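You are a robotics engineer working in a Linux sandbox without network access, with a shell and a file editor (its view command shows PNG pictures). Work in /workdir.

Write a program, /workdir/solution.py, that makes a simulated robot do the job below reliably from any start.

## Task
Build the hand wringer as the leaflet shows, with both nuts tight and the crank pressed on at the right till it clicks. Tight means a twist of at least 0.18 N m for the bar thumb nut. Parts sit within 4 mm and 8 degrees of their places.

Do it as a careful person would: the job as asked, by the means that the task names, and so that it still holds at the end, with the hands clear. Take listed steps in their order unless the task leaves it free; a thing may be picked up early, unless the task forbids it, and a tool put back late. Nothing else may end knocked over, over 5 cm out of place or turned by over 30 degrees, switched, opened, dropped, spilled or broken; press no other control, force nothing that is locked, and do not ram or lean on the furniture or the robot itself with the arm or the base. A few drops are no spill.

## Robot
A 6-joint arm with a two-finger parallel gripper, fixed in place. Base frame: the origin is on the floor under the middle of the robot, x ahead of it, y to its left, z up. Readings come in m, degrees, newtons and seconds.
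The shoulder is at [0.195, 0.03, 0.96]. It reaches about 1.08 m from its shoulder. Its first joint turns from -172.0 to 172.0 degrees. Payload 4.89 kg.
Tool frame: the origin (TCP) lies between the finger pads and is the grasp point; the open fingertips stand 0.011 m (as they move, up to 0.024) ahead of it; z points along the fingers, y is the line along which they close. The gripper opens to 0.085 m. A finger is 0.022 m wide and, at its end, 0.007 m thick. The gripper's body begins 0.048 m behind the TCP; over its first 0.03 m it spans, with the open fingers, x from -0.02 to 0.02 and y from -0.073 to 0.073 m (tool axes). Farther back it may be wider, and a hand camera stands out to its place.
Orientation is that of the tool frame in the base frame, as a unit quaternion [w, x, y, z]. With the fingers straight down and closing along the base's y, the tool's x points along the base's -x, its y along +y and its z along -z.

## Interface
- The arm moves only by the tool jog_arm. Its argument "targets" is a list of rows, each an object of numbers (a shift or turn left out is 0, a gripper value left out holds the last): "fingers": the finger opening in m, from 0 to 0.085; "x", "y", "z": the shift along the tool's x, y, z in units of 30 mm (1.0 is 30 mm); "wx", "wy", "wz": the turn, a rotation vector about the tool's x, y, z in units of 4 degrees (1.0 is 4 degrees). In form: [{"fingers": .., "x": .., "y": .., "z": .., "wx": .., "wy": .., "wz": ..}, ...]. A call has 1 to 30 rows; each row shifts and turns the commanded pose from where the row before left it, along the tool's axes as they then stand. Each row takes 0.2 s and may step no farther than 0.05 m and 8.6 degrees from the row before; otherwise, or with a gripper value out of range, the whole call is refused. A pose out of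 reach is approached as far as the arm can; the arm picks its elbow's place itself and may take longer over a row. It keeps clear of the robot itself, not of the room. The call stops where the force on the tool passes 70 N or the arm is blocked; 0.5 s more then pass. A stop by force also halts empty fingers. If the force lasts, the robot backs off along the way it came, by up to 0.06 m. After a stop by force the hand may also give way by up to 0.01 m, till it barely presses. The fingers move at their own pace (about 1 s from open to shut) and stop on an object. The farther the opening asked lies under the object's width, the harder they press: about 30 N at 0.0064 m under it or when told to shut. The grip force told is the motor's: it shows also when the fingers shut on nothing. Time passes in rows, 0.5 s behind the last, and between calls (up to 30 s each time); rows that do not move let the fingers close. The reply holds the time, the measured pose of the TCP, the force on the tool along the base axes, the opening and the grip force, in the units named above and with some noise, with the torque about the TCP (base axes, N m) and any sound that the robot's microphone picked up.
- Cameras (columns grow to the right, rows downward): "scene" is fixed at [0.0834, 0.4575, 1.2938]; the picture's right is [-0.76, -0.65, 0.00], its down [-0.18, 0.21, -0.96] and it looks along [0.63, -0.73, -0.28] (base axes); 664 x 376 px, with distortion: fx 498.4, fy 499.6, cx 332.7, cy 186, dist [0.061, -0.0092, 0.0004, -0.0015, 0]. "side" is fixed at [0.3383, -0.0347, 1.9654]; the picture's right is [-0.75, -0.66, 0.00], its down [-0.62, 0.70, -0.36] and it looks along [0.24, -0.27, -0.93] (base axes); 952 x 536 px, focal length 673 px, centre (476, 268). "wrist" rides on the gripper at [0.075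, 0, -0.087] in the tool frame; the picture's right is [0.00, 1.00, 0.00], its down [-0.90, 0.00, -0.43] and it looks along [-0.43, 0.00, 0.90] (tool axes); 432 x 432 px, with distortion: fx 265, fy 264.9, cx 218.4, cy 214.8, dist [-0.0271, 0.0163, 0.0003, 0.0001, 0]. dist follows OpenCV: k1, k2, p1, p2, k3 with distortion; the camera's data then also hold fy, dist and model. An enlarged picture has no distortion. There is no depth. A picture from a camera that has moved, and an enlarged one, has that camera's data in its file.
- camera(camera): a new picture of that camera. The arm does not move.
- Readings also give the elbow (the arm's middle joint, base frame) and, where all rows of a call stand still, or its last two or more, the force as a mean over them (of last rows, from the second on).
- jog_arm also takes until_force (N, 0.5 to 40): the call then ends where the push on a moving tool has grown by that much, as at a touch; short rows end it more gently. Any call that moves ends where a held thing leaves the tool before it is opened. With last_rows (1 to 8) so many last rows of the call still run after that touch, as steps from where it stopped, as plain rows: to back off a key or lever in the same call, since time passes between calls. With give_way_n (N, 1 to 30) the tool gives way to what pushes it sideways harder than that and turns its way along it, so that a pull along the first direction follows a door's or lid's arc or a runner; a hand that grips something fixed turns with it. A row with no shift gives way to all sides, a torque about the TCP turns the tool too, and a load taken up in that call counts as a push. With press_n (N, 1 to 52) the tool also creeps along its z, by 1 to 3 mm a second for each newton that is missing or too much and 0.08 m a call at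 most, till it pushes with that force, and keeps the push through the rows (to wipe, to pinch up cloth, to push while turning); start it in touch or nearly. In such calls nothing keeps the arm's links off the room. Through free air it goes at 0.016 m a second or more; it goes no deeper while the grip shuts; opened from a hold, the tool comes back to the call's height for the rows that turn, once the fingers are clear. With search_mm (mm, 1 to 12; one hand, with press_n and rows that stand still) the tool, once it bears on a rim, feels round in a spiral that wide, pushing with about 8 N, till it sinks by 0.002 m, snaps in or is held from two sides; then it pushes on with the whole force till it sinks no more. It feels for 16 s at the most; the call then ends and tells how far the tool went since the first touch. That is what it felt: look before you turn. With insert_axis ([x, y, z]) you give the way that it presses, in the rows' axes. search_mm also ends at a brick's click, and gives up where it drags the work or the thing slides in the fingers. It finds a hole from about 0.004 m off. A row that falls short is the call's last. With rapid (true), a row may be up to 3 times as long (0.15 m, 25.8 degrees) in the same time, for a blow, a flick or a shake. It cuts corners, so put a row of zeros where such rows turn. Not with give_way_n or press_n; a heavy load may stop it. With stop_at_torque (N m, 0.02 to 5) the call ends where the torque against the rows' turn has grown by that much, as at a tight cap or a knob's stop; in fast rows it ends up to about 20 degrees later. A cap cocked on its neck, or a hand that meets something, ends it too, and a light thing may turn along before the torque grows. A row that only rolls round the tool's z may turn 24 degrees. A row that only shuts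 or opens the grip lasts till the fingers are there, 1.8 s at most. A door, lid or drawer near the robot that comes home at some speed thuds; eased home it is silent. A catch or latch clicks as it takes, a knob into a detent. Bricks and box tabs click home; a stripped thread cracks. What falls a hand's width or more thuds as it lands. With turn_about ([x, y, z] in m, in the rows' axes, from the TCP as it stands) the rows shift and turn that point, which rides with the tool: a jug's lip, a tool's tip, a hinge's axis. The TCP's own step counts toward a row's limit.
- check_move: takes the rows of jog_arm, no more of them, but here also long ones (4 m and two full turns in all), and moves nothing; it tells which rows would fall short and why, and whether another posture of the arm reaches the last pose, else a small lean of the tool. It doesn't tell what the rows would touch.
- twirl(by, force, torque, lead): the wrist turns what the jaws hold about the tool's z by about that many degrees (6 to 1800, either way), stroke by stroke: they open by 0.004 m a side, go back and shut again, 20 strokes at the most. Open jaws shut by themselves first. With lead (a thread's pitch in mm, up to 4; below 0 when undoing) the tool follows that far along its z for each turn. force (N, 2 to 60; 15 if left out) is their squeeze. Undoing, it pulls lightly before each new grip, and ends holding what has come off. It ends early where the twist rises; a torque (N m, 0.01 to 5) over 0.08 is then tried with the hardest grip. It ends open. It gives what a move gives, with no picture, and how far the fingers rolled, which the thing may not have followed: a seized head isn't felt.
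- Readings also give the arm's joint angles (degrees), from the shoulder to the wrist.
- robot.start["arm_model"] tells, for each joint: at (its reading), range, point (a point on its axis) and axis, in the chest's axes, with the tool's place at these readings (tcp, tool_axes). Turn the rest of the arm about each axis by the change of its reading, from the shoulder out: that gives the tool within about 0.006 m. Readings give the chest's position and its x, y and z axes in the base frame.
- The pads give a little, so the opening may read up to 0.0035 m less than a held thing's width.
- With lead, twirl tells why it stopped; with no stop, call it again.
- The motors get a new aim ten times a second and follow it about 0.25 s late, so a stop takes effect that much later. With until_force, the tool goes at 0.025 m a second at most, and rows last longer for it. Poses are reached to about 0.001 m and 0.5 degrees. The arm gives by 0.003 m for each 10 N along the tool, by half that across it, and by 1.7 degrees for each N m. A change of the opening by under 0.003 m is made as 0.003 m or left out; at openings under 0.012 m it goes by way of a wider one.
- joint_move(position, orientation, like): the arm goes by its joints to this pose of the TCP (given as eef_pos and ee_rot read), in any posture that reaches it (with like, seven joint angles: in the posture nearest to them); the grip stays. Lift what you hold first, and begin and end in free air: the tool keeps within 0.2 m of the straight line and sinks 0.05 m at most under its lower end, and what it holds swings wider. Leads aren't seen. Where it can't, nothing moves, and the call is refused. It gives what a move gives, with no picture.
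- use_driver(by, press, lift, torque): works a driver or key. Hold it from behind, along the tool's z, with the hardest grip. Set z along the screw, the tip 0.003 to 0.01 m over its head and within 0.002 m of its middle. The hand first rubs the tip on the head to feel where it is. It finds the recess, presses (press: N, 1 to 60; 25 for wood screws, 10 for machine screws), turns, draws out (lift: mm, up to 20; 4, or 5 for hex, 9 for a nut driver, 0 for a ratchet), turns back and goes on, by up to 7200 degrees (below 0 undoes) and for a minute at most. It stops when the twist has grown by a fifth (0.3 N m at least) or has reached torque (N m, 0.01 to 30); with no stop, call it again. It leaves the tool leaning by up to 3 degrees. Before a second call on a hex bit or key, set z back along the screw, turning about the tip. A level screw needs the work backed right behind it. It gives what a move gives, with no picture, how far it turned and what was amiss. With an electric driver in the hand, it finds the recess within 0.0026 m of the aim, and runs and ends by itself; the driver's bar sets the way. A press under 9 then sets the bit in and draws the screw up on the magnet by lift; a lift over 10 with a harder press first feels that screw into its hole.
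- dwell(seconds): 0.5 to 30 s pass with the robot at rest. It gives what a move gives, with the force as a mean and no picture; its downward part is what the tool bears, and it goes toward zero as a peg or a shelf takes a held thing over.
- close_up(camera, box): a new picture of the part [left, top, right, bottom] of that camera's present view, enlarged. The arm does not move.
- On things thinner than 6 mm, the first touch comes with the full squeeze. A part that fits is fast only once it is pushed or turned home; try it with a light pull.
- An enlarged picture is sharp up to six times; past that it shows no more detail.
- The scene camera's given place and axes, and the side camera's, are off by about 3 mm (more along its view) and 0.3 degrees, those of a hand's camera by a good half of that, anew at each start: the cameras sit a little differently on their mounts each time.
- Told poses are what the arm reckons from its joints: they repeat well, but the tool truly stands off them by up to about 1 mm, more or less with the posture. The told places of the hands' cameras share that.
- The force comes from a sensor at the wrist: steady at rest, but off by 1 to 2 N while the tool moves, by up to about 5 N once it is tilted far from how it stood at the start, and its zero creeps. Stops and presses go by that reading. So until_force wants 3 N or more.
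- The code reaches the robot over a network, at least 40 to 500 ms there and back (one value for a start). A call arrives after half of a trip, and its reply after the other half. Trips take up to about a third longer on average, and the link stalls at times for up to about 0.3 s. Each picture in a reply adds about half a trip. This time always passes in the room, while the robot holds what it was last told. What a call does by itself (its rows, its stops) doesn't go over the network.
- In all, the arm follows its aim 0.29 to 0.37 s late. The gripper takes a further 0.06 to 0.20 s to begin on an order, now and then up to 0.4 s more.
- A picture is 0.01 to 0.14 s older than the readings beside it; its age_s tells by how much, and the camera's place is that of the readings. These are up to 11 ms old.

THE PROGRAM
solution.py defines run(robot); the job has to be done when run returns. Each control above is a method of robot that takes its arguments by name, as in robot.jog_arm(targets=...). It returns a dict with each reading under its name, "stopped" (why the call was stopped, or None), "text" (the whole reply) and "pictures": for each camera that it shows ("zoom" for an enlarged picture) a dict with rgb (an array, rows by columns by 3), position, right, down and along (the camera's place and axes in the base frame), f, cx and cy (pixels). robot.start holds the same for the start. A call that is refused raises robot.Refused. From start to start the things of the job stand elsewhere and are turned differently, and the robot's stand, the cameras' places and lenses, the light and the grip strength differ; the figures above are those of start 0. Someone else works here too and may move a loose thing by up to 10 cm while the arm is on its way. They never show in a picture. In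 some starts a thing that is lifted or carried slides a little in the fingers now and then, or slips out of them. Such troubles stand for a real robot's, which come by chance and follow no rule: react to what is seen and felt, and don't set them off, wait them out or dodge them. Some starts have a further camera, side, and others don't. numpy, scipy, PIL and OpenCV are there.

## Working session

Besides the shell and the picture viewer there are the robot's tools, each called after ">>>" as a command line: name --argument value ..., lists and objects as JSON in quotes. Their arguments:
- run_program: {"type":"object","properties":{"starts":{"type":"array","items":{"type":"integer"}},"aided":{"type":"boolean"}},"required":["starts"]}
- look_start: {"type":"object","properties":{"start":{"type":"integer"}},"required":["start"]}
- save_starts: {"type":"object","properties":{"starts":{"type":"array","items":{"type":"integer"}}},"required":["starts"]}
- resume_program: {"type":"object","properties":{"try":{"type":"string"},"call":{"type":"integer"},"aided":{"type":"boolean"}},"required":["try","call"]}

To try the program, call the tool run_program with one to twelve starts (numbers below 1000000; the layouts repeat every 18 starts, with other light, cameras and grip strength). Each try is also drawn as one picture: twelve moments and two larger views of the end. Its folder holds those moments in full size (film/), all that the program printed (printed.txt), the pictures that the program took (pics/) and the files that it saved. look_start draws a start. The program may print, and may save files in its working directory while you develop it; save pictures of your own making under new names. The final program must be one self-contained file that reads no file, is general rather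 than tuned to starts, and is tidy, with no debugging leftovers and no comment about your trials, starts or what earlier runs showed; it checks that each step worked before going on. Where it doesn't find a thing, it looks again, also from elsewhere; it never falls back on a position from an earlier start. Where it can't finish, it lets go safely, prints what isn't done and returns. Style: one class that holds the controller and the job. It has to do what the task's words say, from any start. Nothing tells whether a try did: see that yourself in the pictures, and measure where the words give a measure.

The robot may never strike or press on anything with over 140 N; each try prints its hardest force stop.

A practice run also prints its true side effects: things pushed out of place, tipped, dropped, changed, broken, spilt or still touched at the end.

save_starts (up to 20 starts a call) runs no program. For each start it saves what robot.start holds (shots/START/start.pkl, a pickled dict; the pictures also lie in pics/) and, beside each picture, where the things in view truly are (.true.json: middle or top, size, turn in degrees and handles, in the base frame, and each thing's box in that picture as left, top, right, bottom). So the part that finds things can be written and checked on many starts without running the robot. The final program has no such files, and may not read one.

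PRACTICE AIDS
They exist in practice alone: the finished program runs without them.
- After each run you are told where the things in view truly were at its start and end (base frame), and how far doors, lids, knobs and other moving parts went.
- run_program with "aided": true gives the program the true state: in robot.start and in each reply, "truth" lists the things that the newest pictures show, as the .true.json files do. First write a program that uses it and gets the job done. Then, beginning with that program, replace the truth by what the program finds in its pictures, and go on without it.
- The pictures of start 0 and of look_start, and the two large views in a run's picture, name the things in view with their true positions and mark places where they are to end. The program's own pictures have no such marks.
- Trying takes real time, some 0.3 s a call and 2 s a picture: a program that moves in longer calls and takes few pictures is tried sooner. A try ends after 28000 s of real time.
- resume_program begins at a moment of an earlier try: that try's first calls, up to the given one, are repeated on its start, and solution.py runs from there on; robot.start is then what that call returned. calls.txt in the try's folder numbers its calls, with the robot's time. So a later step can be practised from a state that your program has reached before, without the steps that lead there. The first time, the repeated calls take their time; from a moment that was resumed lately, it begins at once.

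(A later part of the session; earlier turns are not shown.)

```bash
cd /workdir/dev; cat geo.py parts.py kit.py
```

```text
from functools import lru_cache
from itertools import product
from types import SimpleNamespace

import cv2
import numpy as np
from scipy.ndimage import map_coordinates
from scipy.spatial import ConvexHull
from scipy.spatial.distance import cdist
from scipy.spatial.transform import Rotation

X, Y, Z = np.eye(3)


# ---------------------------------------------------------------- poses (4 x 4, millimetres)

def unit(v):
    return v / np.maximum(np.linalg.norm(v, axis=-1, keepdims=True), 1e-12)


def pose(place=(0, 0, 0), axes=np.eye(3)):
    T = np.eye(4)
    T[:3, :3], T[:3, 3] = axes, place
    return T


def shift(x=0.0, y=0.0, z=0.0):
    return pose((x, y, z))


def turn(axis, degrees):
    return pose(axes=Rotation.from_rotvec(unit(np.asarray(axis, float)) * np.radians(degrees)).as_matrix())


def inv(T):
    return pose(-T[:3, :3].T @ T[:3, 3], T[:3, :3].T)


def apply(T, points):
    return np.asarray(points, float) @ T[:3, :3].T + T[:3, 3]


def small(step):
    """The pose of a shift (mm) and a rotation vector (rad)."""
    return pose(step[:3], Rotation.from_rotvec(step[3:]).as_matrix())


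def between(A, B):
    """The shift and rotation vector, in A's axes, that lead from A to B."""
    D = inv(A) @ B
    return np.r_[D[:3, 3], Rotation.from_matrix(D[:3, :3]).as_rotvec()]


def apart(A, B):
    """Distance (mm) and angle (degrees) between two poses."""
    step = between(A, B)
    return np.linalg.norm(step[:3]), np.degrees(np.linalg.norm(step[3:]))


# ---------------------------------------------------------------- shapes made of convex pieces

def piece(points, paint, bevel=0.0):
    points = np.asarray(points, float)
    hull = ConvexHull(points)
    faces = hull.equations
    same = np.abs(faces[:, None] - faces[None]).max(axis=2) < 1e-6
    first = same.argmax(axis=1)
    edges = []
    for i, others in enumerate(hull.neighbors):
        for k, j in enumerate(others):
            if i < j and first[i] != first[j]:
                a, b = points[np.delete(hull.simplices[i], k)]
                edges.append((a, b, faces[i, :3], faces[j, :3]))
    return SimpleNamespace(corners=points[hull.vertices], planes=faces[np.unique(first)],
                           edges=np.array(edges), paint=paint, bevel=bevel)


def box(xs, ys, zs, paint, bevel=0.0):
    return piece([(x, y, z) for x in xs for y in ys for z in zs], paint, bevel)


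def prism(outline, ys, paint, bevel=0.0):
    """An outline of (x, z) points drawn out along y."""
    return piece([(x, y, z) for x, z in outline for y in ys], paint, bevel)


def lathe(profile, paint, at=np.eye(4), sides=24, bevel=0.0):
    """A convex profile of (radius, z) points turned about the z axis of a pose."""
    angles = np.arange(sides) * 2 * np.pi / sides
    points = [(r * np.cos(a), r * np.sin(a), z) for r, z in profile for a in angles]
    return piece(apply(at, points), paint, bevel)


def shape(pieces):
    corners = np.vstack([p.corners for p in pieces])
    counts = [len(p.planes) for p in pieces]
    edges = np.vstack([p.edges for p in pieces])
    dots = np.vstack([np.linspace(a, b, int(min(np.linalg.norm(b - a) / 3, 60)) + 2) for a, b in edges[:, :2]])
    return SimpleNamespace(
        pieces=pieces, hull=corners[ConvexHull(corners).vertices],
        dots=dots[np.unique(np.round(dots / 1.5), axis=0, return_index=True)[1]],
        low=corners.min(axis=0), high=corners.max(axis=0),
        centre=(corners.min(axis=0) + corners.max(axis=0)) / 2,
        radius=np.linalg.norm(np.ptp(corners, axis=0)) / 2,
        planes=np.vstack([p.planes for p in pieces]), starts=np.cumsum([0] + counts[:-1]),
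        edges=edges, owner=np.concatenate([np.full(len(p.edges), i) for i, p in enumerate(pieces)]),
        bevel=np.array([p.bevel for p in pieces]), paints=np.array([p.paint for p in pieces]))


def distance(solid, points):
    """A lower bound of each point's distance from a solid; negative inside."""
    heights = points @ solid.planes[:, :3].T + solid.planes[:, 3]
    return np.maximum.reduceat(heights, solid.starts, axis=1).min(axis=1)


def gap(one, A, other, B, enough=15.0):
    """The gap between two placed solids, told up to `enough`."""
    if np.linalg.norm(apply(A, one.centre) - apply(B, other.centre)) > one.radius + other.radius + enough:
        return enough
    least = enough
    for source, target, T in ((one, other, inv(B) @ A), (other, one, inv(A) @ B)):
        points = apply(T, source.dots)
        points = points[((points > target.low - least) & (points < target.high + least)).all(axis=1)]
        if len(points):
            least = min(least, distance(target, points).min())
    return least


def cast(solid, eye, rays):
    """How far each ray runs before it enters the solid, and through which piece and face normal."""
    slope = rays @ solid.planes[:, :3].T
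    slope[np.abs(slope) < 1e-9] = 1e-9
    reach = -(solid.planes[:, :3] @ eye + solid.planes[:, 3]) / slope
    inward = np.where(slope < 0, reach, -np.inf)
    enter = np.maximum.reduceat(inward, solid.starts, axis=1)
    leave = np.minimum.reduceat(np.where(slope > 0, reach, np.inf), solid.starts, axis=1)
    enter[(enter > leave) | (enter < 0)] = np.inf
    depth = enter.min(axis=1)
    return depth, enter.argmin(axis=1), solid.planes[(inward == depth[:, None]).argmax(axis=1), :3]


def project(view, points):
    """Pixels of points given in the camera's axes."""
    return points[..., :2] / np.maximum(points[..., 2:], 1e-6) * view.f + view.centre


def outline(solid, T, view, hiders=(), spacing=5.0):
    """Points on the edges that a view shows of a solid. All poses are in the camera's axes."""
    eye = inv(T)[:3, 3]
    a, b, n1, n2 = solid.edges.transpose(1, 0, 2)
    front1, front2 = ((eye - a) * n1).sum(axis=1) > 0, ((eye - a) * n2).sum(axis=1) > 0
    bend = (n1 * n2).sum(axis=1)
    rim = front1 != front2
    keep = np.flatnonzero(rim | (front1 & front2 & (bend < 0.83)))
    lengths = np.linalg.norm(project(view, apply(T, a[keep])) - project(view, apply(T, b[keep])), axis=1)
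    counts = np.clip(np.floor(lengths / spacing + 0.6), 0, 200).astype(int)
    edge = np.repeat(keep, counts)
    share = (np.arange(len(edge)) - np.repeat(np.cumsum(counts) - counts, counts) + 0.5) / np.repeat(counts, counts)
    sharp = a[edge] + (b - a)[edge] * share[:, None]
    along, mean = unit(b - a)[edge], (n1 + n2)[edge]
    across = unit(np.cross(along, sharp - eye))
    across *= np.where((across * mean).sum(axis=1) < 0, -1, 1)[:, None]
    bevel = solid.bevel[solid.owner[edge]][:, None]
    points = sharp - bevel * mean / (1 + bend[edge, None]) + bevel * np.where(rim[edge, None], across, unit(mean))
    pixels = project(view, apply(T, points))
    seen = (pixels > 4).all(axis=1) & (pixels < view.size - 5).all(axis=1)
    depth = np.linalg.norm(sharp - eye, axis=1)
    side = across * (1.5 * depth / view.f)[:, None]
    index = np.flatnonzero(seen)
    inner, outer = (cast(solid, eye, unit(sharp[index] + s * side[index] - eye)) for s in (-1, 1))
    own = solid.owner[edge[index]]
    covered = cast(solid, eye, unit(sharp[index] - eye))[0] < depth[index] - 0.3
    flush = (np.isfinite(outer[0]) & ((inner[2] * outer[2]).sum(axis=1) > 0.98)
             & (solid.paints[inner[1]] == solid.paints[outer[1]])
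             & (np.abs(np.minimum(inner[0], 1e5) - outer[0]) < 4.0))
    seen[index] = ~covered & ~flush & (inner[1] == own)
    free = np.zeros(len(edge), bool)
    free[index] = ~np.isfinite(outer[0])
    for other, place in hiders:
        index = np.flatnonzero(seen)
        into = inv(place) @ T
        start = apply(into, eye)
        for s in (-2, 2):
            reach = cast(other, start, unit(apply(into, sharp[index] + s * side[index]) - start))[0]
            seen[index[reach < depth[index] + 0.5]] = False
    normals = unit(project(view, apply(T, points + 0.01 * across)) - pixels)
    tangents = unit(project(view, apply(T, points + 0.01 * along)) - pixels)
    normals = unit(normals - tangents * (normals * tangents).sum(axis=1, keepdims=True))
    soft = ~rim[edge] & (bevel[:, 0] > 0)
    return SimpleNamespace(points=points[seen], pixels=pixels[seen], normals=normals[seen], free=free[seen],
                           weight=np.where(soft, 0.35, 1.0)[seen], paint=solid.paints[solid.owner[edge]][seen],
                           edge=edge[seen], share=share[seen])


def edge_offsets(view, line, reach):
    """For each outline point: up to three colour steps across it, as (offset in px, strength)."""
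    steps = np.arange(-reach - 2, reach + 3)
    tangents = line.normals[:, ::-1] * (1, -1)
    profile = 0
    for side in (-1.5, 0, 1.5):
        at = (line.pixels + side * tangents)[:, None] + steps[:, None] * line.normals[:, None]
        at = at.astype(np.float32)
        profile = profile + cv2.remap(view.tone, at[..., 0], at[..., 1], cv2.INTER_LINEAR,
                                      borderMode=cv2.BORDER_REPLICATE) / 3
    rise = np.linalg.norm(profile[:, 2:] - profile[:, :-2], axis=2)
    left, mid, right = rise[:, :-2], rise[:, 1:-1], rise[:, 2:]
    peaks = np.where((mid > left) & (mid >= right), mid, 0)
    best = np.argsort(-peaks, axis=1)[:, :3]
    left, mid, right, peaks = (np.take_along_axis(v, best, axis=1) for v in (left, mid, right, peaks))
    fine = np.clip(0.5 * (left - right) / np.minimum(left - 2 * mid + right, -1e-6), -0.5, 0.5)
    return best - reach + fine, peaks


def make_view(picture):
    rgb = np.ascontiguousarray(picture['rgb'])
    axes = Rotation.from_matrix(np.c_[picture['right'], picture['down'], picture['along']]).as_matrix()
    smooth = cv2.GaussianBlur(rgb.astype(np.float32), (0, 0), 0.8)
    return SimpleNamespace(rgb=rgb, smooth=smooth, tone=np.sqrt(smooth + 4), f=picture['f'],
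                           centre=np.array([picture['cx'], picture['cy']]) - 0.5, size=np.array(rgb.shape[1::-1]),
                           told=pose(1000 * np.asarray(picture['position']), axes))


# ---------------------------------------------------------------- the kit, in the axes of the built wringer:
# x from front to back, y along the rollers to the left, z up from the work board

ALONG_Y = turn(X, -90)
SIDES = (1, -1)


def frame_shape():
    pieces = [box((-58, 58), (-110, 110), (3, 15), 'green', 2.0)]
    for s in SIDES:
        ys = (83 * s, 97 * s)
        pieces.append(box((41 * s, 45 * s), (-60, 60), (14, 18.5), 'green', 0.8))
        pieces.append(prism([(-52, 15), (52, 15), (33, 49.6), (-33, 49.6)], ys, 'green'))
        for t in SIDES:
            post = [(13 * t, 49.6), (33 * t, 49.6), (33 * t, 155), (15.5 * t, 155), (13 * t, 152)]
            pieces.append(prism(post, ys, 'green', 0.5))
        pieces.append(lathe([(3, 155), (3, 175.6), (2.3, 176.4)], 'steel', shift(-23 * s, 90 * s), 16))
    return shape(pieces)


def pan_shape():
    pieces = [box((-37.5, 37.5), (-79.5, 79.5), (0, 2.2), 'steel')]
    for s in SIDES:
        pieces.append(box((37.5 * s, 39.9 * s), (-78, 78), (0, 18), 'steel', 1.1))
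        pieces.append(box((-36, 36), (79.5 * s, 81.9 * s), (0, 18), 'steel', 1.1))
        for t in SIDES:
            corner = [(37.5, 78), (39.9, 78), (38.8, 80.8), (36, 81.9), (36, 79.5)]
            pieces.append(piece([(x * s, y * t, z) for x, y in corner for z in (0, 17.7)], 'steel', 0.3))
    return shape(pieces)


def bearing_shape():
    pieces = [box((-12.5, 12.5), (-7.6, 7.6), (0, 13.8), 'wood')]
    for s in SIDES:
        pieces.append(box((-17.4, 17.4), (7.6 * s, 11.6 * s), (0, 13.7), 'wood', 0.6))
        wall = [(6.4 * s, 13.8), (12.5 * s, 13.8), (12.5 * s, 26.8), (9 * s, 26.8), (6.4 * s, 21.8)]
        pieces.append(prism(wall, (-11.55, 11.55), 'wood', 0.3))
    return shape(pieces)


def pressure_block_shape():
    return shape([box((-12.5, 12.5), (-7.6, 7.6), (0, 21.9), 'black'),
                  lathe([(7.5, 21.9), (8.55, 28), (7.55, 33.9)], 'yellow', sides=20)]
                 + [box((-17.4, 17.4), (7.6 * s, 11.6 * s), (0, 21.9), 'black', 0.7) for s in SIDES])


def drive_roller_shape():
    return shape([lathe([(19, -77), (19, 77)], 'cream', ALONG_Y, 40),
                  lathe([(6, 77), (6, 103.6)], 'steel', ALONG_Y, 20),
                  lathe([(6, -109.5), (6, -77)], 'steel', ALONG_Y, 20),
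                  lathe([(4.8, -127.8), (4.8, -109.5)], 'steel', ALONG_Y, 20)])


def pressure_roller_shape():
    return shape([lathe([(19, -77), (19, 77)], 'red', ALONG_Y, 40)]
                 + [lathe([(6, 77 * s), (6, 83 * s)], 'steel', ALONG_Y, 12) for s in SIDES]
                 + [lathe([(12.4, 82.8 * s), (12.4, 98.8 * s)], 'brass', ALONG_Y, 28, 0.6) for s in SIDES])


def bar_shape():
    return shape([box((-31, 31), (-102, 102), (0, 10), 'green'), box((-8, 8), (-60, 60), (7, 25.6), 'green', 1.8)]
                 + [lathe([(3.7, -0.02), (3.7, 10.02)], 'hole', shift(-23 * s, 90 * s), 16) for s in SIDES])


def nut_shape():
    return shape([lathe([(13, -3.2), (13, 6.8)], 'brass', sides=32), lathe([(7, -6.8), (7, -3.2)], 'brass', bevel=0.5),
                  lathe([(3.3, -6.82), (3.3, 6.82)], 'hole')])


def crank_shape():
    """The bore opens towards +y at the origin, and the arm hangs down."""
    return shape([lathe([(12, -21), (12, 0)], 'red', ALONG_Y, 28, 0.8),
                  box((-7, 7), (-8.2, -0.1), (-55, -10), 'red', 1.2),
                  lathe([(4.9, -8.2), (7.6, -16), (9, -42), (5.9, -50)], 'wood', shift(z=-48) @ ALONG_Y, 16),
                  lathe([(5, -1), (5, 0.02)], 'hole', ALONG_Y, 20)])


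def fingertip(opening):
    """How far the fingertips stand ahead of the TCP."""
    return np.sqrt(57.5 ** 2 - (opening / 2 - 5.7) ** 2) - 33.2


def strut(a, b, radius, half_width):
    """A link of the gripper between two (y, z) points."""
    ring = radius * np.array([(np.cos(t), np.sin(t)) for t in np.arange(8) * np.pi / 4 + 0.1])
    return [(x, y, z) for y, z in np.vstack([a + ring, b + ring]) for x in (-half_width, half_width)]


@lru_cache(maxsize=None)
def hand_shape(opening):
    """The gripper with its camera and the arm's last joint, in the tool's axes."""
    half, tip = opening / 2, fingertip(opening)
    knuckle, heel = np.array([half + 7.5, tip - 44.5]), np.array([half + 25.5, tip - 51])
    swing = np.radians(46) * (1 - opening / 85)
    elbow = np.array([30.6, -83.5]) + 37.3 * np.array([np.cos(swing - 0.12), np.sin(swing - 0.12)])
    finger = [[(x, y, z) for x in (-11, 11) for y in (half, half + 7.3) for z in (tip - 37.5, tip)],
              [(x, half + y, tip + z) for x in (-8, 8) for y, z in ((7, -1), (11, -2), (14, -8), (15, -40), (7, -40))],
              strut(knuckle, heel, 6.5, 14), strut(knuckle, np.array([13.2, -77.5]), 6.5, 19.5),
              strut(heel, elbow, 6.5, 14), strut(elbow, np.array([30.6, -83.5]), 6.5, 10)]
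    pieces = [piece(np.array(points) * (1, s, 1), 'hand') for points in finger for s in SIDES]
    palm = [(x, y * s, z) for x in (-18, 18) for s in SIDES for y, z in ((14, -50), (22, -60), (42, -84), (38, -100))]
    return shape(pieces + [piece(palm, 'hand'), lathe([(38, -92), (38, -150)], 'hand', sides=12),
                           lathe([(42, -150), (42, -300)], 'hand', sides=12),
                           box((-56, -36), (-12, 12), (-112, -72), 'hand'),
                           prism([(36, -125), (36, -103), (61, -83), (88, -70), (103, -101), (75, -116)], (-18, 18), 'housing')])


BENCH = -12.0
BOARD = box((-215, 95), (-430, 370), (BENCH, 0), 'board')
LEAFLET = prism([(102, BENCH), (253, 255), (298, BENCH)], (-32, 392), 'leaflet')
GROUND = shape([BOARD, box((-250, 500), (-1100, 900), (-60, BENCH), 'bench')])
ROOM = shape([LEAFLET, box((235, 500), (-1100, 900), (BENCH, 260), 'stock'),
              box((215, 500), (-1100, 900), (490, 900), 'shelf'), box((330, 500), (-1100, 900), (0, 900), 'wall')])
WORK_AREA = shape([box((-252, 235), (-660, 520), (-40, 60), 'air')])
FRAME = frame_shape()


# ---------------------------------------------------------------- how the parts are held and where they go

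def patch(xs, ys, zs):
    return np.array(list(product(*(np.linspace(a, b, int((b - a) / 1.5) + 1) for a, b in (xs, ys, zs)))))


def pinches(closing, width, contact, middle, depths, offsets, angles, seats=True, cost=0.0):
    """Tool poses, in a part's axes, that bring the pads onto its contact points; the poorer the hold, the dearer."""
    grips = []
    for angle, side, depth, offset in product(angles, SIDES, depths, offsets):
        axes = turn(closing, angle)[:3, :3] @ np.c_[np.cross(Z, side * closing), side * closing, -Z]
        tip = middle + axes @ (offset, 0, depth)
        x, _, z = ((contact - tip) @ axes).T
        hold = np.sqrt(np.clip((11 - np.abs(x)) / 5, 0, 1) * np.clip(-z / 7, 0, 1) * (z > -37)).sum()
        grips.append(SimpleNamespace(pose=pose(tip - fingertip(width) * axes[:, 2], axes), width=width, hold=hold,
                                     cost=cost + 0.03 * abs(offset) + 0.01 * depth,
                                     seats=seats(angle, offset) if callable(seats) else seats))
    firmest = max(grip.hold for grip in grips)
    for grip in grips:
        grip.cost -= np.log(grip.hold / firmest + 1e-9)
    return [grip for grip in grips if grip.hold > 0.15 * firmest]


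def block_grips(height, flange, depths):
    """By the flanges' faces, as the block goes into its slot, or by the flanges' ends, to turn it over."""
    every, offsets = range(0, 360, 15), range(-8, 9, 4)
    faces = np.vstack([patch((-17, 17), (0, 0), (0, flange))]
                      + [patch((x, x + 5), (0, 0), (flange, height)) for x in (-12, 7) if height > flange])
    ends = np.vstack([patch((0, 0), (y, y + 3), (0, flange)) for y in (-11, 8)])
    return (pinches(Y, 23.2, faces, height / 2 * Z, depths, offsets, every,
                    lambda angle, offset: min(angle, 360 - angle) <= 45 and abs(offset) <= 4)
            + pinches(X, 34.8, ends, flange / 2 * Z, range(-6, 11, 2), offsets, every, False, 0.3))


def long_grips(width, heights, reach, depths, angles):
    offsets = [0] + [side * offset for offset in range(12, reach + 1, 11) for side in SIDES]
    return pinches(X, width, patch((0, 0), (-reach - 14, reach + 14), heights), np.mean(heights) * Z,
                   depths, offsets, angles)


def nut_grips():
    return pinches(Y, 25.5, patch((0, 0), (0, 0), (-3, 6.5)), 0 * Z, np.arange(-2, 9), np.arange(-6, 7, 1.5),
                   range(0, 360, 15), lambda angle, offset: angle == 0 and offset == 0)


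def crank_grips():
    """By the hub, to press it on, or by the handle, to stand it on its back."""
    return (pinches(X, 24, patch((0, 0), (-21, 0), (0, 0)), -10.5 * Y, range(0, 11, 2), range(-6, 7, 3),
                    range(0, 360, 5))
            + [SimpleNamespace(**dict(vars(grip), pose=shift(0, -36, -48) @ turn(Y, 90) @ grip.pose)) for grip in
               pinches(X, 17.6, patch((0, 0), (-10, 8), (0, 0)), 0 * Z, range(0, 11, 2), range(-6, 7, 3),
                       range(0, 360, 15), False)])


def spins(axis, degrees):
    return [turn(axis, angle) for angle in degrees]


def kind(solid, paints, count, rests, grips, alike=(np.eye(4),), axle=None, ready=Z, crisp=0.5):
    """A kind of part: the paints to find it by, its number in the kit, how it can lie (side up, degrees of yaw),
    its grips, the turns that leave it alike, the axis that it is round about, the side up that it is taken from,
    and the least share of its edges that a picture of it shows."""
    return SimpleNamespace(solid=solid, paints=paints, count=count, rests=tuple(rests), grips=grips, alike=alike,
                           axle=axle, ready=ready, crisp=crisp)


BLOCK_RESTS = (Z, 180), (-Z, 180), (X, 360), (Y, 360)
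END_FOR_END = spins(Z, (0, 180))
ROLLER_GRIPS = long_grips(38, (0, 0), 34, (7, 9), (0, 15, -15, 30, -30))
KINDS = {
    'pressure roller': kind(pressure_roller_shape(), ['red'], 1, [(Z, 180)], ROLLER_GRIPS, END_FOR_END, Y),
    'drive roller': kind(drive_roller_shape(), ['cream'], 1, [(Z, 360)], ROLLER_GRIPS, axle=Y),
    'top bar': kind(bar_shape(), ['green'], 1, [(Z, 180)],
                    long_grips(16, (11, 24), 45, (-4, -2, 0, 2, 5), (0, 15, -15, 30, -30, 40, -40)), END_FOR_END),
    'drip pan': kind(pan_shape(), ['steel'], 1, [(Z, 180)],
                     long_grips(80, (1, 17), 56, (-3, -1, 1, 3), (0, 10, -10, 15, -15, 20, -20)), END_FOR_END, crisp=0.45),
    'crank': kind(crank_shape(), ['red'], 1, [(X, 360), (-X, 360), (-Y, 360), ((0, 1, -0.6), 360)], crank_grips(),
                  ready=-Y),
    'pressure block': kind(pressure_block_shape(), ['yellow', 'black'], 2, BLOCK_RESTS,
                           block_grips(21.9, 21.9, range(-3, 10, 2)), END_FOR_END),
    'bearing block': kind(bearing_shape(), ['wood'], 2, BLOCK_RESTS, block_grips(26.8, 13.7, range(-3, 12, 2)),
                          END_FOR_END),
    'thumb nut': kind(nut_shape(), ['brass'], 2, [(Z, 1), (-Z, 1), (X, 360)], nut_grips(),
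                      spins(Z, range(0, 360, 30)), Z, crisp=0.4)}
SHAPES = {name: KINDS[name].solid for name in KINDS}
SHAFT_END = shape(SHAPES['drive roller'].pieces[-1:])
CRADLES = shape([box((-24, 24), (y - 7, y + 7), (-23, -3), 'wood') for y in (-55, 55)])


def step(name, kind, seat, entry, stand_off, play, way=Z, drop=0, tilt=0):
    """A step of the leaflet: the part's seat in the frame, how far out of it the part first meets its guide and is
    lined up, how closely, the way out, how far it may slide down by itself, and its tilt to pass between the posts."""
    return SimpleNamespace(name=name, kind=kind, seat=seat, entry=entry, stand_off=stand_off, play=play, way=way,
                           drop=drop, tilt=tilt)


HANDS = ('left', 1), ('right', -1)
STEPS = ([step('drip pan', 'drip pan', shift(z=15), 98, 178, 0.9, tilt=24)]
         + [step(f'{hand} bearing block', 'bearing block', shift(0, 90 * s, 49.6), 105.4, 112, 0.35, drop=24)
            for hand, s in HANDS]
         + [step('drive roller', 'drive roller', shift(z=69.5), 26, 100, 0.6),
            step('pressure roller', 'pressure roller', shift(z=107.5), 60, 68, 0.6)]
         + [step(f'{hand} pressure block', 'pressure block', shift(0, 90 * s, 119.9), 35, 42, 0.35) for hand, s in HANDS]
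         + [step('top bar', 'top bar', shift(z=155), 21.4, 30, 0.45)]
         + [step(f'{hand} thumb nut', 'thumb nut', shift(-23 * s, 90 * s, 172.6), 10.6, 33, 0.35) for hand, s in HANDS]
         + [step('crank', 'crank', shift(0, -109.5, 69.5), 18.3, 30, 0.3, -Y)])
NUT_TORQUE = 0.28
NUDGES = (0, 0), (0, 0.7), (0, -0.7), (0.9, 0), (-0.9, 0), (0, 1.5), (0, -1.5), (1, 1), (-1, -1), (1, -1), (-1, 1)
```

```bash
cd /workdir/dev; cat vision.py
```

```text
# ---------------------------------------------------------------- finding shapes in pictures

# Each paint from shade to highlight as log(red / green), log(blue / green) and log(green), all relative
# to the work board's colour, and how widely it scatters.
PAINTS = {'board': (0.016, [(0.02, -0.04, -0.8), (0.0, -0.01, -0.3), (0.0, 0.01, 0.3)]),
          'bench': (0.02, [(-0.06, 0.07, -0.7), (-0.085, 0.105, 0.0), (-0.09, 0.115, 0.4)]),
          'cream': (0.018, [(0.0, -0.11, -0.5), (0.0, -0.055, 0.1), (0.0, -0.035, 0.45)]),
          'steel': (0.025, [(-0.04, 0.05, -0.65), (-0.08, 0.15, -0.4), (-0.1, 0.168, 0.5)]),
          'black': (0.06, [(0.0, 0.02, -2.6), (-0.01, 0.05, -1.4), (-0.04, 0.11, -0.75)]),
          'green': (0.08, [(-0.3, -0.1, -1.7), (-0.55, -0.13, -0.9), (-0.27, -0.01, -0.2)]),
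          'red': (0.09, [(0.7, -0.15, -1.7), (0.74, -0.07, -0.8), (0.5, 0.0, -0.3)]),
          'wood': (0.05, [(0.33, -0.45, -1.5), (0.23, -0.34, -0.4), (0.16, -0.1, -0.1)]),
          'brass': (0.06, [(0.22, -0.72, -0.8), (0.1, -0.52, 0.25), (0.0, -0.27, 0.48)]),
          'yellow': (0.1, [(0.12, -1.08, -1.0), (0.1, -1.05, -0.1), (0.07, -0.8, 0.25)])}


def paint_maps(view, board_colour):
    """For each paint a map from -1 (surely not) to 1 (surely so), at half the picture's size if it is enlarged."""
    view.shrink = 1 if view.f < 600 else 2
    small_picture = cv2.resize(view.smooth, tuple(view.size // view.shrink), interpolation=cv2.INTER_AREA)
    r, g, b = np.moveaxis(np.log((small_picture + 6) / (np.float32(board_colour) + 6)), 2, 0)
    metric = np.float32([1, 1, 0.15])
    colours = np.stack([r - g, b - g, g], axis=2) * metric
    fits = []
    for scatter, nodes in PAINTS.values():
        nodes = np.float32(nodes) * metric
        nearest = np.inf
        for a, b in zip(nodes, nodes[1:]):
            off = colours - a
            off -= np.clip(off @ (b - a) / ((b - a) @ (b - a)), 0, 1)[..., None] * (b - a)
            nearest = np.minimum(nearest, np.einsum('ijk,ijk->ij', off, off))
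        fits.append(-4 * np.log1p(nearest / np.float32(6 * scatter ** 2)) - np.float32(1.5 * np.log(scatter)))
    second, best = np.sort(fits + [np.full_like(g, -1.5)], axis=0)[-2:]
    view.paints = {name: np.clip((fit - np.where(fit == best, second, best)) / 2 + 0.2, -1, 1)
                   for name, fit in zip(PAINTS, fits)}


def silhouette(solid, T, view, size, corner=(0, 0), scale=1.0):
    """A picture of which piece covers each pixel (-1: none), for a pose in the camera's axes."""
    picture = np.full(size, -1, np.int16)
    placed = [apply(T, p.corners) for p in solid.pieces]
    for i in np.argsort([-np.linalg.norm(points.mean(axis=0)) for points in placed]):
        points = placed[i][placed[i][:, 2] > 8]
        if solid.paints[i] not in ('hole', 'housing') and len(points) > 2:
            pixels = (project(view, points) + 0.5 - corner) * scale - 0.5
            cv2.fillConvexPoly(picture, cv2.convexHull(np.int32(np.round(pixels * 16))), int(i), shift=4)
    return picture


def knowing(view, solids):
    """The view with known solids taken out of its evidence: their colours prove nothing, and they may hide things."""
    paints = dict(view.paints)
    for solid, T in solids:
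        covered = silhouette(solid, inv(view.eye) @ T, view, paints['board'].shape, scale=1 / view.shrink) >= 0
        covered = cv2.dilate(np.uint8(covered), np.ones((5, 5), np.uint8)) > 0
        own = set(solid.paints) | ({'black', 'steel'} if 'hand' in solid.paints else set())
        for name in paints if covered.any() else ():
            paints[name] = np.where(covered, np.maximum(paints[name], 0) * np.float32(name not in own), paints[name])
    return SimpleNamespace(**dict(vars(view), paints=paints, hiders=view.hiders + list(solids)))


def colour_matcher(solid, views, middle, shifts):
    """A function that slides an orientation over places round `middle`: best pose, its score, share in sight."""
    paints = sorted(set(solid.paints) - {'hole'})
    cell = max(1.0, solid.radius / 40)
    patches = []
    for view in views:
        into = inv(view.eye)
        seen = apply(into, middle)
        scale = np.linalg.norm(seen) / view.f / cell * (seen[2] / np.linalg.norm(seen)) ** 2
        moves = (project(view, apply(into, middle + shifts)) - project(view, seen)) * scale
        half, play = int(1.25 * solid.radius / cell) + 6, int(np.abs(moves).max()) + 2
        corner = project(view, seen) - half / scale
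        k = scale * view.shrink
        warp = np.c_[k * np.eye(2), play - corner * scale + k / 2 - 0.5]
        maps = [cv2.GaussianBlur(view.paints[paint], (0, 0), max(0.3, 0.4 / k)) for paint in paints]
        maps.append(np.max(maps + [0 * maps[0]], axis=0))
        patch = cv2.warpAffine(np.dstack(maps), warp, (2 * (half + play),) * 2)
        patches.append((view, into, patch, 2 * half, corner, scale, np.float32(moves + play)))
    channel = np.array([paints.index(p) if p in paints else -1 for p in solid.paints] + [-1])

    def match(axes):
        T = pose(middle - axes @ solid.centre, axes)
        total, area = 0, 1e-6
        for view, into, patch, size, corner, scale, moves in patches:
            drawn = channel[silhouette(solid, into @ T, view, (size, size), corner, scale)]
            body = np.float32(drawn >= 0)
            template = np.dstack([np.float32(drawn == i) for i in range(len(paints))]
                                 + [0.7 * (body - cv2.dilate(body, np.ones((7, 7), np.uint8)))])
            scores = cv2.matchTemplate(patch, template, cv2.TM_CCORR)
            total = total + cv2.remap(scores, moves[None, :, 0], moves[None, :, 1], cv2.INTER_LINEAR)[0]
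            area += body.sum()
        best = np.argmax(total)
        return SimpleNamespace(pose=pose(shifts[best]) @ T, score=total[best] * cell ** 2, colour=total[best] / area)
    return match


def grid(span, step, heights=(0,)):
    line = np.arange(-(span // step), span // step + 1) * step
    return np.array(list(product(line, line, heights)), float)


def colours_at(solid, T, views):
    return colour_matcher(solid, views, apply(T, solid.centre), grid(0, 1))(T[:3, :3])


def differ(solid, A, B):
    """How far a solid at one pose sticks out of itself at another: nothing for a symmetry."""
    return max(distance(solid, apply(T, solid.hull)).max() for T in (inv(A) @ B, inv(B) @ A))


def best_distinct(solid, fits, count, spread):
    kept = []
    for fit in sorted(fits, key=lambda f: -f.score):
        if all(differ(solid, fit.pose, other.pose) > spread for other in kept):
            kept.append(fit)
            if len(kept) == count:
                break
    return kept


def upright(up):
    """A turn that brings a direction to the top."""
    up = unit(np.asarray(up, float))
    return turn(np.cross(up, Z) if abs(up[2]) < 0.999 else X, np.degrees(np.arccos(up[2])))


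def resting(solid, up):
    """The pose of a solid that stands over the origin with a side up."""
    T = upright(up)
    return pose(-apply(T, solid.centre) * (1, 1, 0) - Z * apply(T, solid.hull)[:, 2].min()) @ T


def edge_terms(solid, T, view, eye, reach):
    """The picture's edges near a solid's outline: offsets (mm), their weights, and how a move changes them."""
    into = inv(eye)
    line = outline(solid, into @ T, view, [(other, into @ place) for other, place in view.hiders])
    seen = apply(into @ T, line.points)
    per_pixel = seen[:, 2] / view.f
    if len(seen) < 3:
        return None
    offsets, strength = edge_offsets(view, line, int(np.clip(reach / per_pixel.mean(), 2, 40)) + 1)
    agree = np.ones_like(strength)
    for paint in set(line.paint[line.free]) & set(PAINTS):
        rows = line.free & (line.paint == paint)
        sides = []
        for side in (-3.5, 3.5):
            at = line.pixels[rows, None] + (offsets[rows] + side)[..., None] * line.normals[rows, None]
            at = np.float32((at + 0.5) / view.shrink - 0.5)
            sides.append(cv2.remap(view.paints[paint], at[..., 0], at[..., 1], cv2.INTER_LINEAR))
        agree[rows] = 0.3 + 0.7 * np.clip(sides[0] - sides[1], 0, 2)
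    slope = np.c_[line.normals, -(line.normals * seen[:, :2]).sum(axis=1) / seen[:, 2]]
    own = slope @ (into @ T)[:3, :3]
    return (offsets * per_pixel[:, None], np.clip((strength - 0.1) / 0.5, 0, 1) * agree, line.weight, per_pixel,
            np.c_[own, np.cross(line.points - solid.centre, own)], -np.c_[slope, np.cross(seen, slope)])


def refine(solid, T, views, reaches, slack=(8, 8, 8, 25, 25, 25), view_slack=(0.3, 0.08), mount_slack=(0, 0)):
    """Moves a pose till the solid's edges lie on the pictures' edges.

    The slacks tell how far (mm, degrees) the pose, each view's eye and the camera's mount may well be off.
    """
    start, middle = T, pose(solid.centre)
    spread = np.r_[slack, np.repeat(np.r_[mount_slack, view_slack * len(views)], 3)].reshape(-1, 2, 3)
    spread = (spread * np.array([[1], [np.radians(1)]])).ravel() + 1e-7
    moved = np.zeros((2 + len(views), 6))
    for reach in reaches:
        terms = []
        for i, view in enumerate(views):
            term = edge_terms(solid, T, view, view.eye @ small(moved[1]) @ small(moved[2 + i]), reach)
            if term:
                slopes = np.zeros((len(term[0]),) + moved.shape)
                slopes[:, 0], slopes[:, 1], slopes[:, 2 + i] = term[4], term[5], term[5]
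                terms.append(term[:4] + (slopes.reshape(len(slopes), -1),))
        if not terms:
            return SimpleNamespace(pose=start, mount=np.eye(4), edges=0.0, count=0)
        offsets, weights, trust, per_pixel, slopes = map(np.concatenate, zip(*terms))
        step = np.zeros(moved.size)
        for share in (0.7, 0.5, 0.4, 0.3, 0.3):
            width = np.maximum(share * reach, 0.6 * per_pixel)[:, None]
            near = weights / (1 + ((offsets - (slopes @ step)[:, None]) / width) ** 2) ** 2
            pick = np.arange(len(near)), near.argmax(axis=1)
            weight = near[pick] * trust / (3 * width[:, 0]) ** 2
            step = np.linalg.solve(slopes.T @ (slopes * weight[:, None]) + np.diag(spread ** -2.0),
                                   slopes.T @ (weight * offsets[pick]) - moved.ravel() / spread ** 2)
        T = T @ middle @ small(step[:6]) @ inv(middle)
        moved += step.reshape(moved.shape)
        moved[0] = between(start @ middle, T @ middle)
    miss = (offsets - (slopes @ step)[:, None]) / np.maximum(0.35, 1.3 * per_pixel)[:, None]
    hits = (np.minimum(weights * 2, 1) / (1 + miss ** 4)).max(axis=1)
    return SimpleNamespace(pose=T, mount=small(moved[1]), edges=hits @ trust / trust.sum(), count=trust.sum())


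def rough_fit(solid, rests, views, point, span, heights=(0,)):
    """The likeliest poses of a solid that rests near a point of the ground."""
    fits = []
    for up, turns in rests:
        base = upright(up)
        depth = apply(base, solid.centre)[2] - apply(base, solid.hull)[:, 2].min()
        match = colour_matcher(solid, views, point + depth * Z,
                               grid(span, max(1.5, solid.radius / 40), heights))
        step = 20 if solid.radius < 50 else 7.5
        fits += [match((turn(Z, yaw) @ base)[:3, :3]) for yaw in np.arange(0, turns, step)]
    return best_distinct(solid, fits, 6, 2.5)


def fine_fit(solid, views, fits):
    """Tilts and turns rough poses for the best colours, then takes the one whose edges also fit best."""
    middle = apply(fits[0].pose, solid.centre)
    match = colour_matcher(solid, views, middle, grid(7.5, 1.5, np.arange(-4, 5) * 1.5))
    fits = resting = sorted((match(fit.pose[:3, :3]) for fit in fits), key=lambda f: -f.score)
    for angle in (22, 14, 8) if solid.radius < 50 else (10, 5, 2.5):
        tries = [match((turn(axis * sign, angle) @ fit.pose)[:3, :3]) for fit in fits if fit.score > 0.5 * fits[0].score
                 for axis in (X, Y, Z, X + Y, X - Y) for sign in SIDES]
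        fits = best_distinct(solid, fits + tries, 5, 3.5) or fits
    results = []
    for fit in fits + [fit for fit in resting[:3] if all(fit is not other for other in fits)]:
        if fit is fits[0] or fit.score > 0.75 * fits[0].score:
            result = refine(solid, fit.pose, views, (4, 3, 2, 1.3, 0.8))
            tint = colours_at(solid, result.pose, views)
            results.append(result)
            result.colour = tint.colour
            result.score = tint.score / abs(fits[0].score) + (result.edges - 0.3) * result.count / (results[0].count + 1)
    global LAST; LAST=results  #DEV
    return max(results, key=lambda r: r.score)


def evidence(solid, T, views):
    """How well the edges and colours of some views bear out a solid close to a pose."""
    fit = refine(solid, T, views, (1.5, 0.8), (0.7, 0.7, 0.7, 0.5, 0.5, 0.5))
    return fit.edges + colours_at(solid, fit.pose, views).colour


def hot_spots(views, paints, points, radius):
    """The points in space, best first, that most of the views show in some paints."""
    total = np.zeros(len(points))
    for view in views:
        seen = apply(inv(view.eye), points)
        blur = 0.35 * radius * view.f / view.shrink / np.median(seen[:, 2])
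        paint = np.clip(np.max([view.paints[name] for name in paints], axis=0), 0, 1)
        u, v = ((project(view, seen) + 0.5) / view.shrink - 0.5).T
        total += np.sqrt(map_coordinates(cv2.GaussianBlur(paint, (0, 0), blur), (v, u), order=1) + 0.01)
    return scattered(points[np.argsort(-total)[:1500]], radius)


def blobs(view, paint, level, least_area):
    """Where the patches of a paint lie, taken to be at a level, if they cover at least an area (mm^2)."""
    mask = cv2.morphologyEx(np.uint8(view.paints[paint] > 0.3), cv2.MORPH_OPEN, np.ones((2, 2), np.uint8))
    _, _, stats, middles = cv2.connectedComponentsWithStats(mask)
    points = []
    for area, middle in zip(stats[1:, 4], middles[1:]):
        ray = view.eye[:3, :3] @ np.r_[((middle + 0.5) * view.shrink - 0.5 - view.centre) / view.f, 1]
        depth = (level - view.eye[2, 3]) / min(ray[2], -1e-3)
        if ray[2] < -0.3 and area * (view.shrink * depth / view.f) ** 2 > least_area:
            points.append(view.eye[:3, 3] + depth * ray)
    return points


def shows(view, point):
    """Whether a point lies within a view with nothing known in front of it."""
    seen = apply(inv(view.eye), point)
    pixel = project(view, seen)
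    return (seen[2] > 30 and (pixel > 5).all() and (pixel < view.size - 5).all()
            and all(cast(solid, apply(inv(T), view.eye[:3, 3]), unit(point - view.eye[:3, 3])[None] @ T[:3, :3])[0][0]
                    > np.linalg.norm(seen) - 5 for solid, T in view.hiders))


def scattered(points, spacing):
    """The points thinned out to a spacing."""
    kept = []
    for point in points:
        if all(np.linalg.norm(point - other) > spacing for other in kept):
            kept.append(point)
    return kept
```

```bash
cd /workdir/dev; cat arm.py
```

```text
DOWN = pose(axes=np.diag([-1.0, 1.0, -1.0]))
OPEN = 85
APPROACH = 45.0
TIP_GAP = 1.4
WORK_LEVEL = 890.0
ROW_UNITS = np.array([1 / 30] * 3 + [np.degrees(1) / 4] * 3)


def facing_down(yaw=0.0, lean=0.0):
    """The tool's axes with the fingers down, leaning by some degrees the way the hand camera looks."""
    return turn(Z, yaw) @ turn(Y, -lean) @ DOWN


def lifted(T, height):
    return shift(z=height) @ T


def blend(A, B, step=40.0, angle=8.0, extra_roll=0.0):
    """Evenly spaced poses after A up to B: the tool's z swings the short way while the tool rolls about it."""
    axis = np.cross(A[:3, 2], B[:3, 2])
    swing = unit(axis) * np.arctan2(np.linalg.norm(axis), A[:3, 2] @ B[:3, 2])
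    roll = between(pose(axes=Rotation.from_rotvec(swing).as_matrix()) @ A, B)[5] + np.radians(extra_roll)
    way = B[:3, 3] - A[:3, 3]
    count = max(1, int(np.ceil(max(np.linalg.norm(way) / step,
                                   np.degrees(np.hypot(np.linalg.norm(swing), roll)) / angle))))
    return [pose(A[:3, 3] + way * t, Rotation.from_rotvec(swing * t).as_matrix() @ A[:3, :3]
                 @ Rotation.from_rotvec(Z * roll * t).as_matrix()) for t in np.arange(1, count + 1) / count]


class Unfinished(Exception):
    """The job can't be taken further."""


class Wringer:
    """Controls the arm and builds the hand wringer."""

    def __init__(self, robot):
        self.robot = robot
        self.reading = robot.start
        self.aim = self.tool
        first = make_view(robot.start['pictures']['wrist'])
        self.lens = SimpleNamespace(f=first.f, centre=first.centre, size=first.size)
        self.mounts = [inv(self.tool) @ first.told]
        self.mount = self.mounts[0]
        self.camera_error = np.eye(4)
        self.arm = self.read_arm()
        self.site = self.frame = None
        self.built = []
        self.loose = []
        self.stale = False
        self.snapped = self.fastened = False
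        self.held = None
        self.board_colour = np.array([155.0, 146.0, 126.0])
        self.unreached = []
        self.seatings = {}

    # ------------------------------------------------------------ readings and kinematics

    @property
    def tool(self):
        w, x, y, z = self.reading['ee_rot']
        return pose(1000 * np.array(self.reading['eef_pos']), Rotation.from_quat([x, y, z, w]).as_matrix())

    @property
    def opening(self):
        return 1000 * self.reading['opening']

    @property
    def force(self):
        return np.array(self.reading['ft_force'])

    @property
    def camera(self):
        """The hand camera's true pose in the tool."""
        return self.mount @ self.camera_error

    def read_arm(self):
        model = self.robot.start['arm_model']
        point, side = 1000 * np.array(model['point']), np.array(model['axis'][1])
        flat = point - np.outer(point @ side, side)
        return SimpleNamespace(
            base=point[0] + 1000 * np.array(self.robot.start['chest position']),
            upper=np.linalg.norm(flat[3] - flat[1]), fore=np.linalg.norm(flat[4] - flat[3]),
            offset=(point[5] - point[0]) @ side,
            link=abs((point[6] - point[5]) @ np.array(model['axis'][5])),
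            hand=abs((1000 * np.array(model['tcp']) - point[5]) @ np.array(model['axis'][6])),
            roll_limit=model['range'][6][1] - 4)

    def posture(self, T):
        """The last joint's angle and the wrist's joints for a tool pose; None if it is out of reach."""
        arm, x, z = self.arm, T[:3, 0], T[:3, 2]
        wrist = T[:3, 3] - arm.hand * z - arm.base
        radius = np.hypot(wrist[0], wrist[1])
        if radius < arm.offset + 70 or wrist[0] < 60:
            return None
        heading = np.arctan2(wrist[1], wrist[0]) - np.arcsin(arm.offset / radius)
        side = np.array([-np.sin(heading), np.cos(heading), 0])
        link = unit(np.cross(z, side))
        inner = wrist - arm.link * link
        span = np.linalg.norm(inner - arm.offset * side)
        roll = np.degrees(np.arctan2(np.cross(-link, x) @ z, -link @ x))
        if not 170 < span < arm.upper + arm.fore - 4 or abs(z @ side) > 0.9 or abs(roll) > arm.roll_limit:
            return None
        end = inner - arm.offset * side
        along = (span ** 2 + arm.upper ** 2 - arm.fore ** 2) / (2 * span)
        elbow = unit(end) * along + np.cross(unit(end), side) * np.sqrt(max(arm.upper ** 2 - along ** 2, 0))
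        if radius < 450:
            hand = wrist + np.outer((0, 60, 120, 170, 220), z)
            upper_arm = arm.offset * side + np.outer((0, 0.15, 0.3, 0.5, 0.75), elbow)
            if min(cdist(hand, upper_arm).min() - 180, cdist(hand, [0 * Z, -80 * Z]).min() - 230) < 0:
                return None
        joints = [wrist, (wrist + inner) / 2, inner, (inner + end) / 2, *np.linspace(end, elbow, 6)]
        return SimpleNamespace(roll=roll, spare=arm.upper + arm.fore - span, joints=arm.base + np.array(joints))

    # ------------------------------------------------------------ free space

    def assembly(self):
        return [(FRAME, self.frame)] + [(SHAPES[step.kind], self.frame @ step.seat) for step in self.built]

    def obstacles(self, skip=None):
        return self.assembly() + [(thing.solid, thing.pose) for thing in self.loose if thing is not skip]

    def clearance(self, T, opening, load=None, skip=None, ground=True):
        """The least gap round the hand at a tool pose, and round a load (solid, pose in the tool) in it."""
        posture = self.posture(T)
        if posture is None or any(np.less(apart(T, other), (25, 12)).all() for other in self.unreached):
            return -np.inf
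        if self.frame is None:
            return np.inf
        hand = hand_shape(round(opening))
        joints = apply(inv(self.site), posture.joints)
        least = min(distance(ROOM, joints).min() - 60, distance(GROUND, joints).min() - 90,
                    distance(FRAME, apply(inv(self.frame), posture.joints)).min() - 75)
        for solid, place in [(hand, T)] + ([(load[0], T @ load[1])] if load else []):
            least = min(least, distance(ROOM, apply(inv(self.site) @ place, solid.dots[::2])).min(),
                        *(gap(solid, place, *other) for other in self.obstacles(skip)))
            if ground:
                least = min(least, self.height(solid, place))
        return least

    def height(self, solid, place):
        """How far a solid stands above the board and the bench."""
        points = apply(inv(self.site) @ place, solid.dots)
        return distance(GROUND, points[points[:, 2] < points[:, 2].min() + 14]).min()

    @property
    def load(self):
        return (SHAPES[self.held.kind], self.held.pose) if self.held else None

    def trace(self, corners):
        """Poses along straight legs, rolling the way the last joint allows; None if some are out of reach."""
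        path = [corners[0]]
        for corner in corners[1:]:
            for extra_roll in (0, 360, -360):
                leg = blend(path[-1], corner, extra_roll=extra_roll)
                postures = [self.posture(T) for T in leg]
                if all(postures) and np.abs(np.diff([p.roll for p in postures] + [postures[-1].roll])).max() < 60:
                    before = self.posture(path[-1])
                    if before is None or abs(before.roll - postures[0].roll) < 60:
                        path += leg
                        break
            else:
                return None
        return path[1:]

    def raised(self, T, level):
        """The pose above T at a level, drawn towards the robot as far as its reach asks."""
        above = lifted(T, max(0.0, level - T[2, 3]))
        inward = unit((self.arm.base - T[:3, 3]) * (1, 1, 0))
        for pull in range(0, 300, 20):
            if self.posture(pose(inward * pull) @ above):
                return pose(inward * pull) @ above
        return above

    def route(self, goal, opening):
        """A clear path from the present aim to a goal: as low and direct as the room allows."""
        start = self.aim
        ends = [self.clearance(T, opening, self.load) for T in (start, goal)]
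        floor = self.frame[2, 3] if self.frame is not None else start[2, 3] - 250
        options = [[start, goal]]
        for level in floor + np.array([90, 160, 230, 270, 320]):
            up, over = self.raised(start, level), self.raised(goal, level)
            options += [[start, over, goal], [start, up, goal], [start, up, over, goal]]
        if self.frame is not None:
            for level in (230, 300):
                up, over = self.raised(start, floor + level), self.raised(goal, floor + level)
                front = apply(self.site, (-130, -60, level))
                options.append([start, up, pose(front, up[:3, :3]), pose(front, over[:3, :3]), over, goal])
                options.append([start, up, pose(front) @ DOWN, over, goal])
        for growth, corners in product((0.1, 0.01), options):
            corners = [T for i, T in enumerate(corners) if i == 0 or sum(apart(corners[i - 1], T)) > 0.01]
            path = self.trace(corners) if len(corners) > 1 else [goal]
            if path and all(self.clearance(T, opening, self.load) >= self.margin(T, (start, goal), ends, growth)
                            for A, B in zip([start] + path, path) for T in blend(A, B, 14, 4.1)):
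                return path
        return None

    @staticmethod
    def margin(T, ends, gaps, growth):
        """The gap asked of a path: 12 mm, and less close to an end that has less itself."""
        return min(12.0, *(max(g, -5) - 1 + growth * np.linalg.norm(T[:3, 3] - E[:3, 3]) for E, g in zip(ends, gaps)))

    # ------------------------------------------------------------ moving

    def jog(self, path, fingers=None, **options):
        """Runs the tool through poses; tells whether it got to the last."""
        for first in range(0, len(path), 30):
            poses = path[first:first + 30]
            rows = [dict(zip(('x', 'y', 'z', 'wx', 'wy', 'wz'), map(float, between(A, B) * ROW_UNITS)))
                    for A, B in zip([self.aim] + poses, poses)]
            if fingers is not None:
                rows[0]['fingers'] = float(fingers) / 1000
            self.reading = self.robot.jog_arm(targets=rows, **options)
            self.snapped |= 'snap' in self.reading['text'] or 'click' in self.reading['text']
            off, askew = apart(self.tool, poses[-1])
            beyond = 'out of reach' in self.reading['text']
            if beyond and (off > 3 or askew > 2):
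                self.unreached.append(poses[-1])
            if self.reading['stopped'] or off > (3 if beyond else 20) or askew > (2 if beyond else 5):
                if not self.reading['stopped']: log('JOG FAIL', round(off), round(askew), brief(self.reading))  #DEV
                self.aim = self.tool
                return False
            self.aim = poses[-1]
        return True

    def line(self, goal, step=40.0, **options):
        return self.jog(blend(self.aim, goal, step), **options)

    def fingers(self, opening):
        self.jog([self.aim], fingers=np.clip(opening, 0, OPEN))

    def travel(self, goal, opening=None):
        """Goes to a pose through free air."""
        path = self.route(goal, max(self.opening, opening or 0))
        if path is None: log('NO ROUTE', show(inv(self.frame) @ self.aim), show(inv(self.frame) @ goal), [round(self.clearance(T, max(self.opening, opening or 0), self.load), 1) for T in (self.aim, goal)])  #DEV
        if path is None:
            self.unreached.append(goal)
        if path is None or not self.jog(path + [goal], fingers=opening):
            return False
        off, askew = apart(self.tool, goal)
        if off > 1.5 or askew > 0.8:
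            self.aim = self.tool
        return True

    # ------------------------------------------------------------ taking pictures

    def window(self, tool, point, size):
        """The middle and half width (px) of a place in the hand camera's picture."""
        seen = apply(inv(tool @ self.camera), point)
        return project(self.lens, seen), self.lens.f * size / 2 / max(seen[2], 1.0)

    def snap(self, point=None, size=None, corners=None):
        """An enlarged picture of a place or between corners, or the whole picture without its distortion."""
        width = self.lens.size.min()
        middle, half = self.window(self.tool, point, size) if size else (self.lens.size / 2, width / 2)
        half = np.clip(half, width / 12, width / 2)
        middle = np.clip(middle, half, self.lens.size - half)
        corners = [int(round(c)) for c in corners or np.r_[middle - half, middle + half]]
        view = make_view(self.robot.close_up(camera='wrist', box=corners)['pictures']['zoom'])
        self.mounts.append(inv(self.tool) @ view.told)
        self.mount = self.mounts[0] @ small(np.mean([between(self.mounts[0], M) for M in self.mounts], axis=0))
        view.tool, view.opening = view.told @ inv(self.mount), self.opening
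        view.eye = view.told @ self.camera_error
        return view

    def stations(self, point, size, count):
        """Tool poses that show a place from well spread directions, past the fingers and the frame."""
        radial = np.degrees(np.arctan2(*(point - self.arm.base)[1::-1]))
        found = []
        for slant, azimuth in [(0, radial)] + list(product((22, 36, 48), radial + np.arange(-180, 180, 36))):
            back = apply(turn(Z, azimuth) @ turn(Y, -slant), Z)
            if self.hidden(point, back, min(size, 40) / 3):
                continue
            for reach, lean, yaw in product((330, 260) if size < 150 else (350, 400), (0, 15, -15, 30),
                                            (radial, azimuth)):
                axes = facing_down(yaw, lean)
                T = pose(point + back * reach - apply(axes, self.camera[:3, 3]), axes[:3, :3])
                (u, v), half = self.window(T, point, size)
                if (half < u < self.lens.size[0] - half and half < v < 0.62 * self.lens.size[1] - 0.45 * half
                        and self.clearance(T, OPEN) >= 14):
                    found.append((back, T, 0.004 * slant + 0.002 * apart(facing_down(radial), axes)[1]))
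                    break
        chosen = []
        while found and len(chosen) < count:
            spread = [min([np.arccos(np.clip(back @ other, -1, 1)) for other, _ in chosen] + [0.8]) - cost
                      for back, _, cost in found]
            chosen.append(found.pop(int(np.argmax(spread)))[:2])
        return [T for _, T in chosen]

    def hidden(self, point, back, radius):
        """Whether the frame, its parts or the room stand between a place and a camera in some direction."""
        eye = point + 330 * back
        rays = point + radius * np.array([0 * Z, X, -X, Y, -Y]) - eye
        return any((cast(solid, apply(inv(T), eye), unit(rays) @ T[:3, :3])[0] < 330 - 2 * radius).any()
                   for solid, T in [(ROOM, self.site)] + self.assembly())
```

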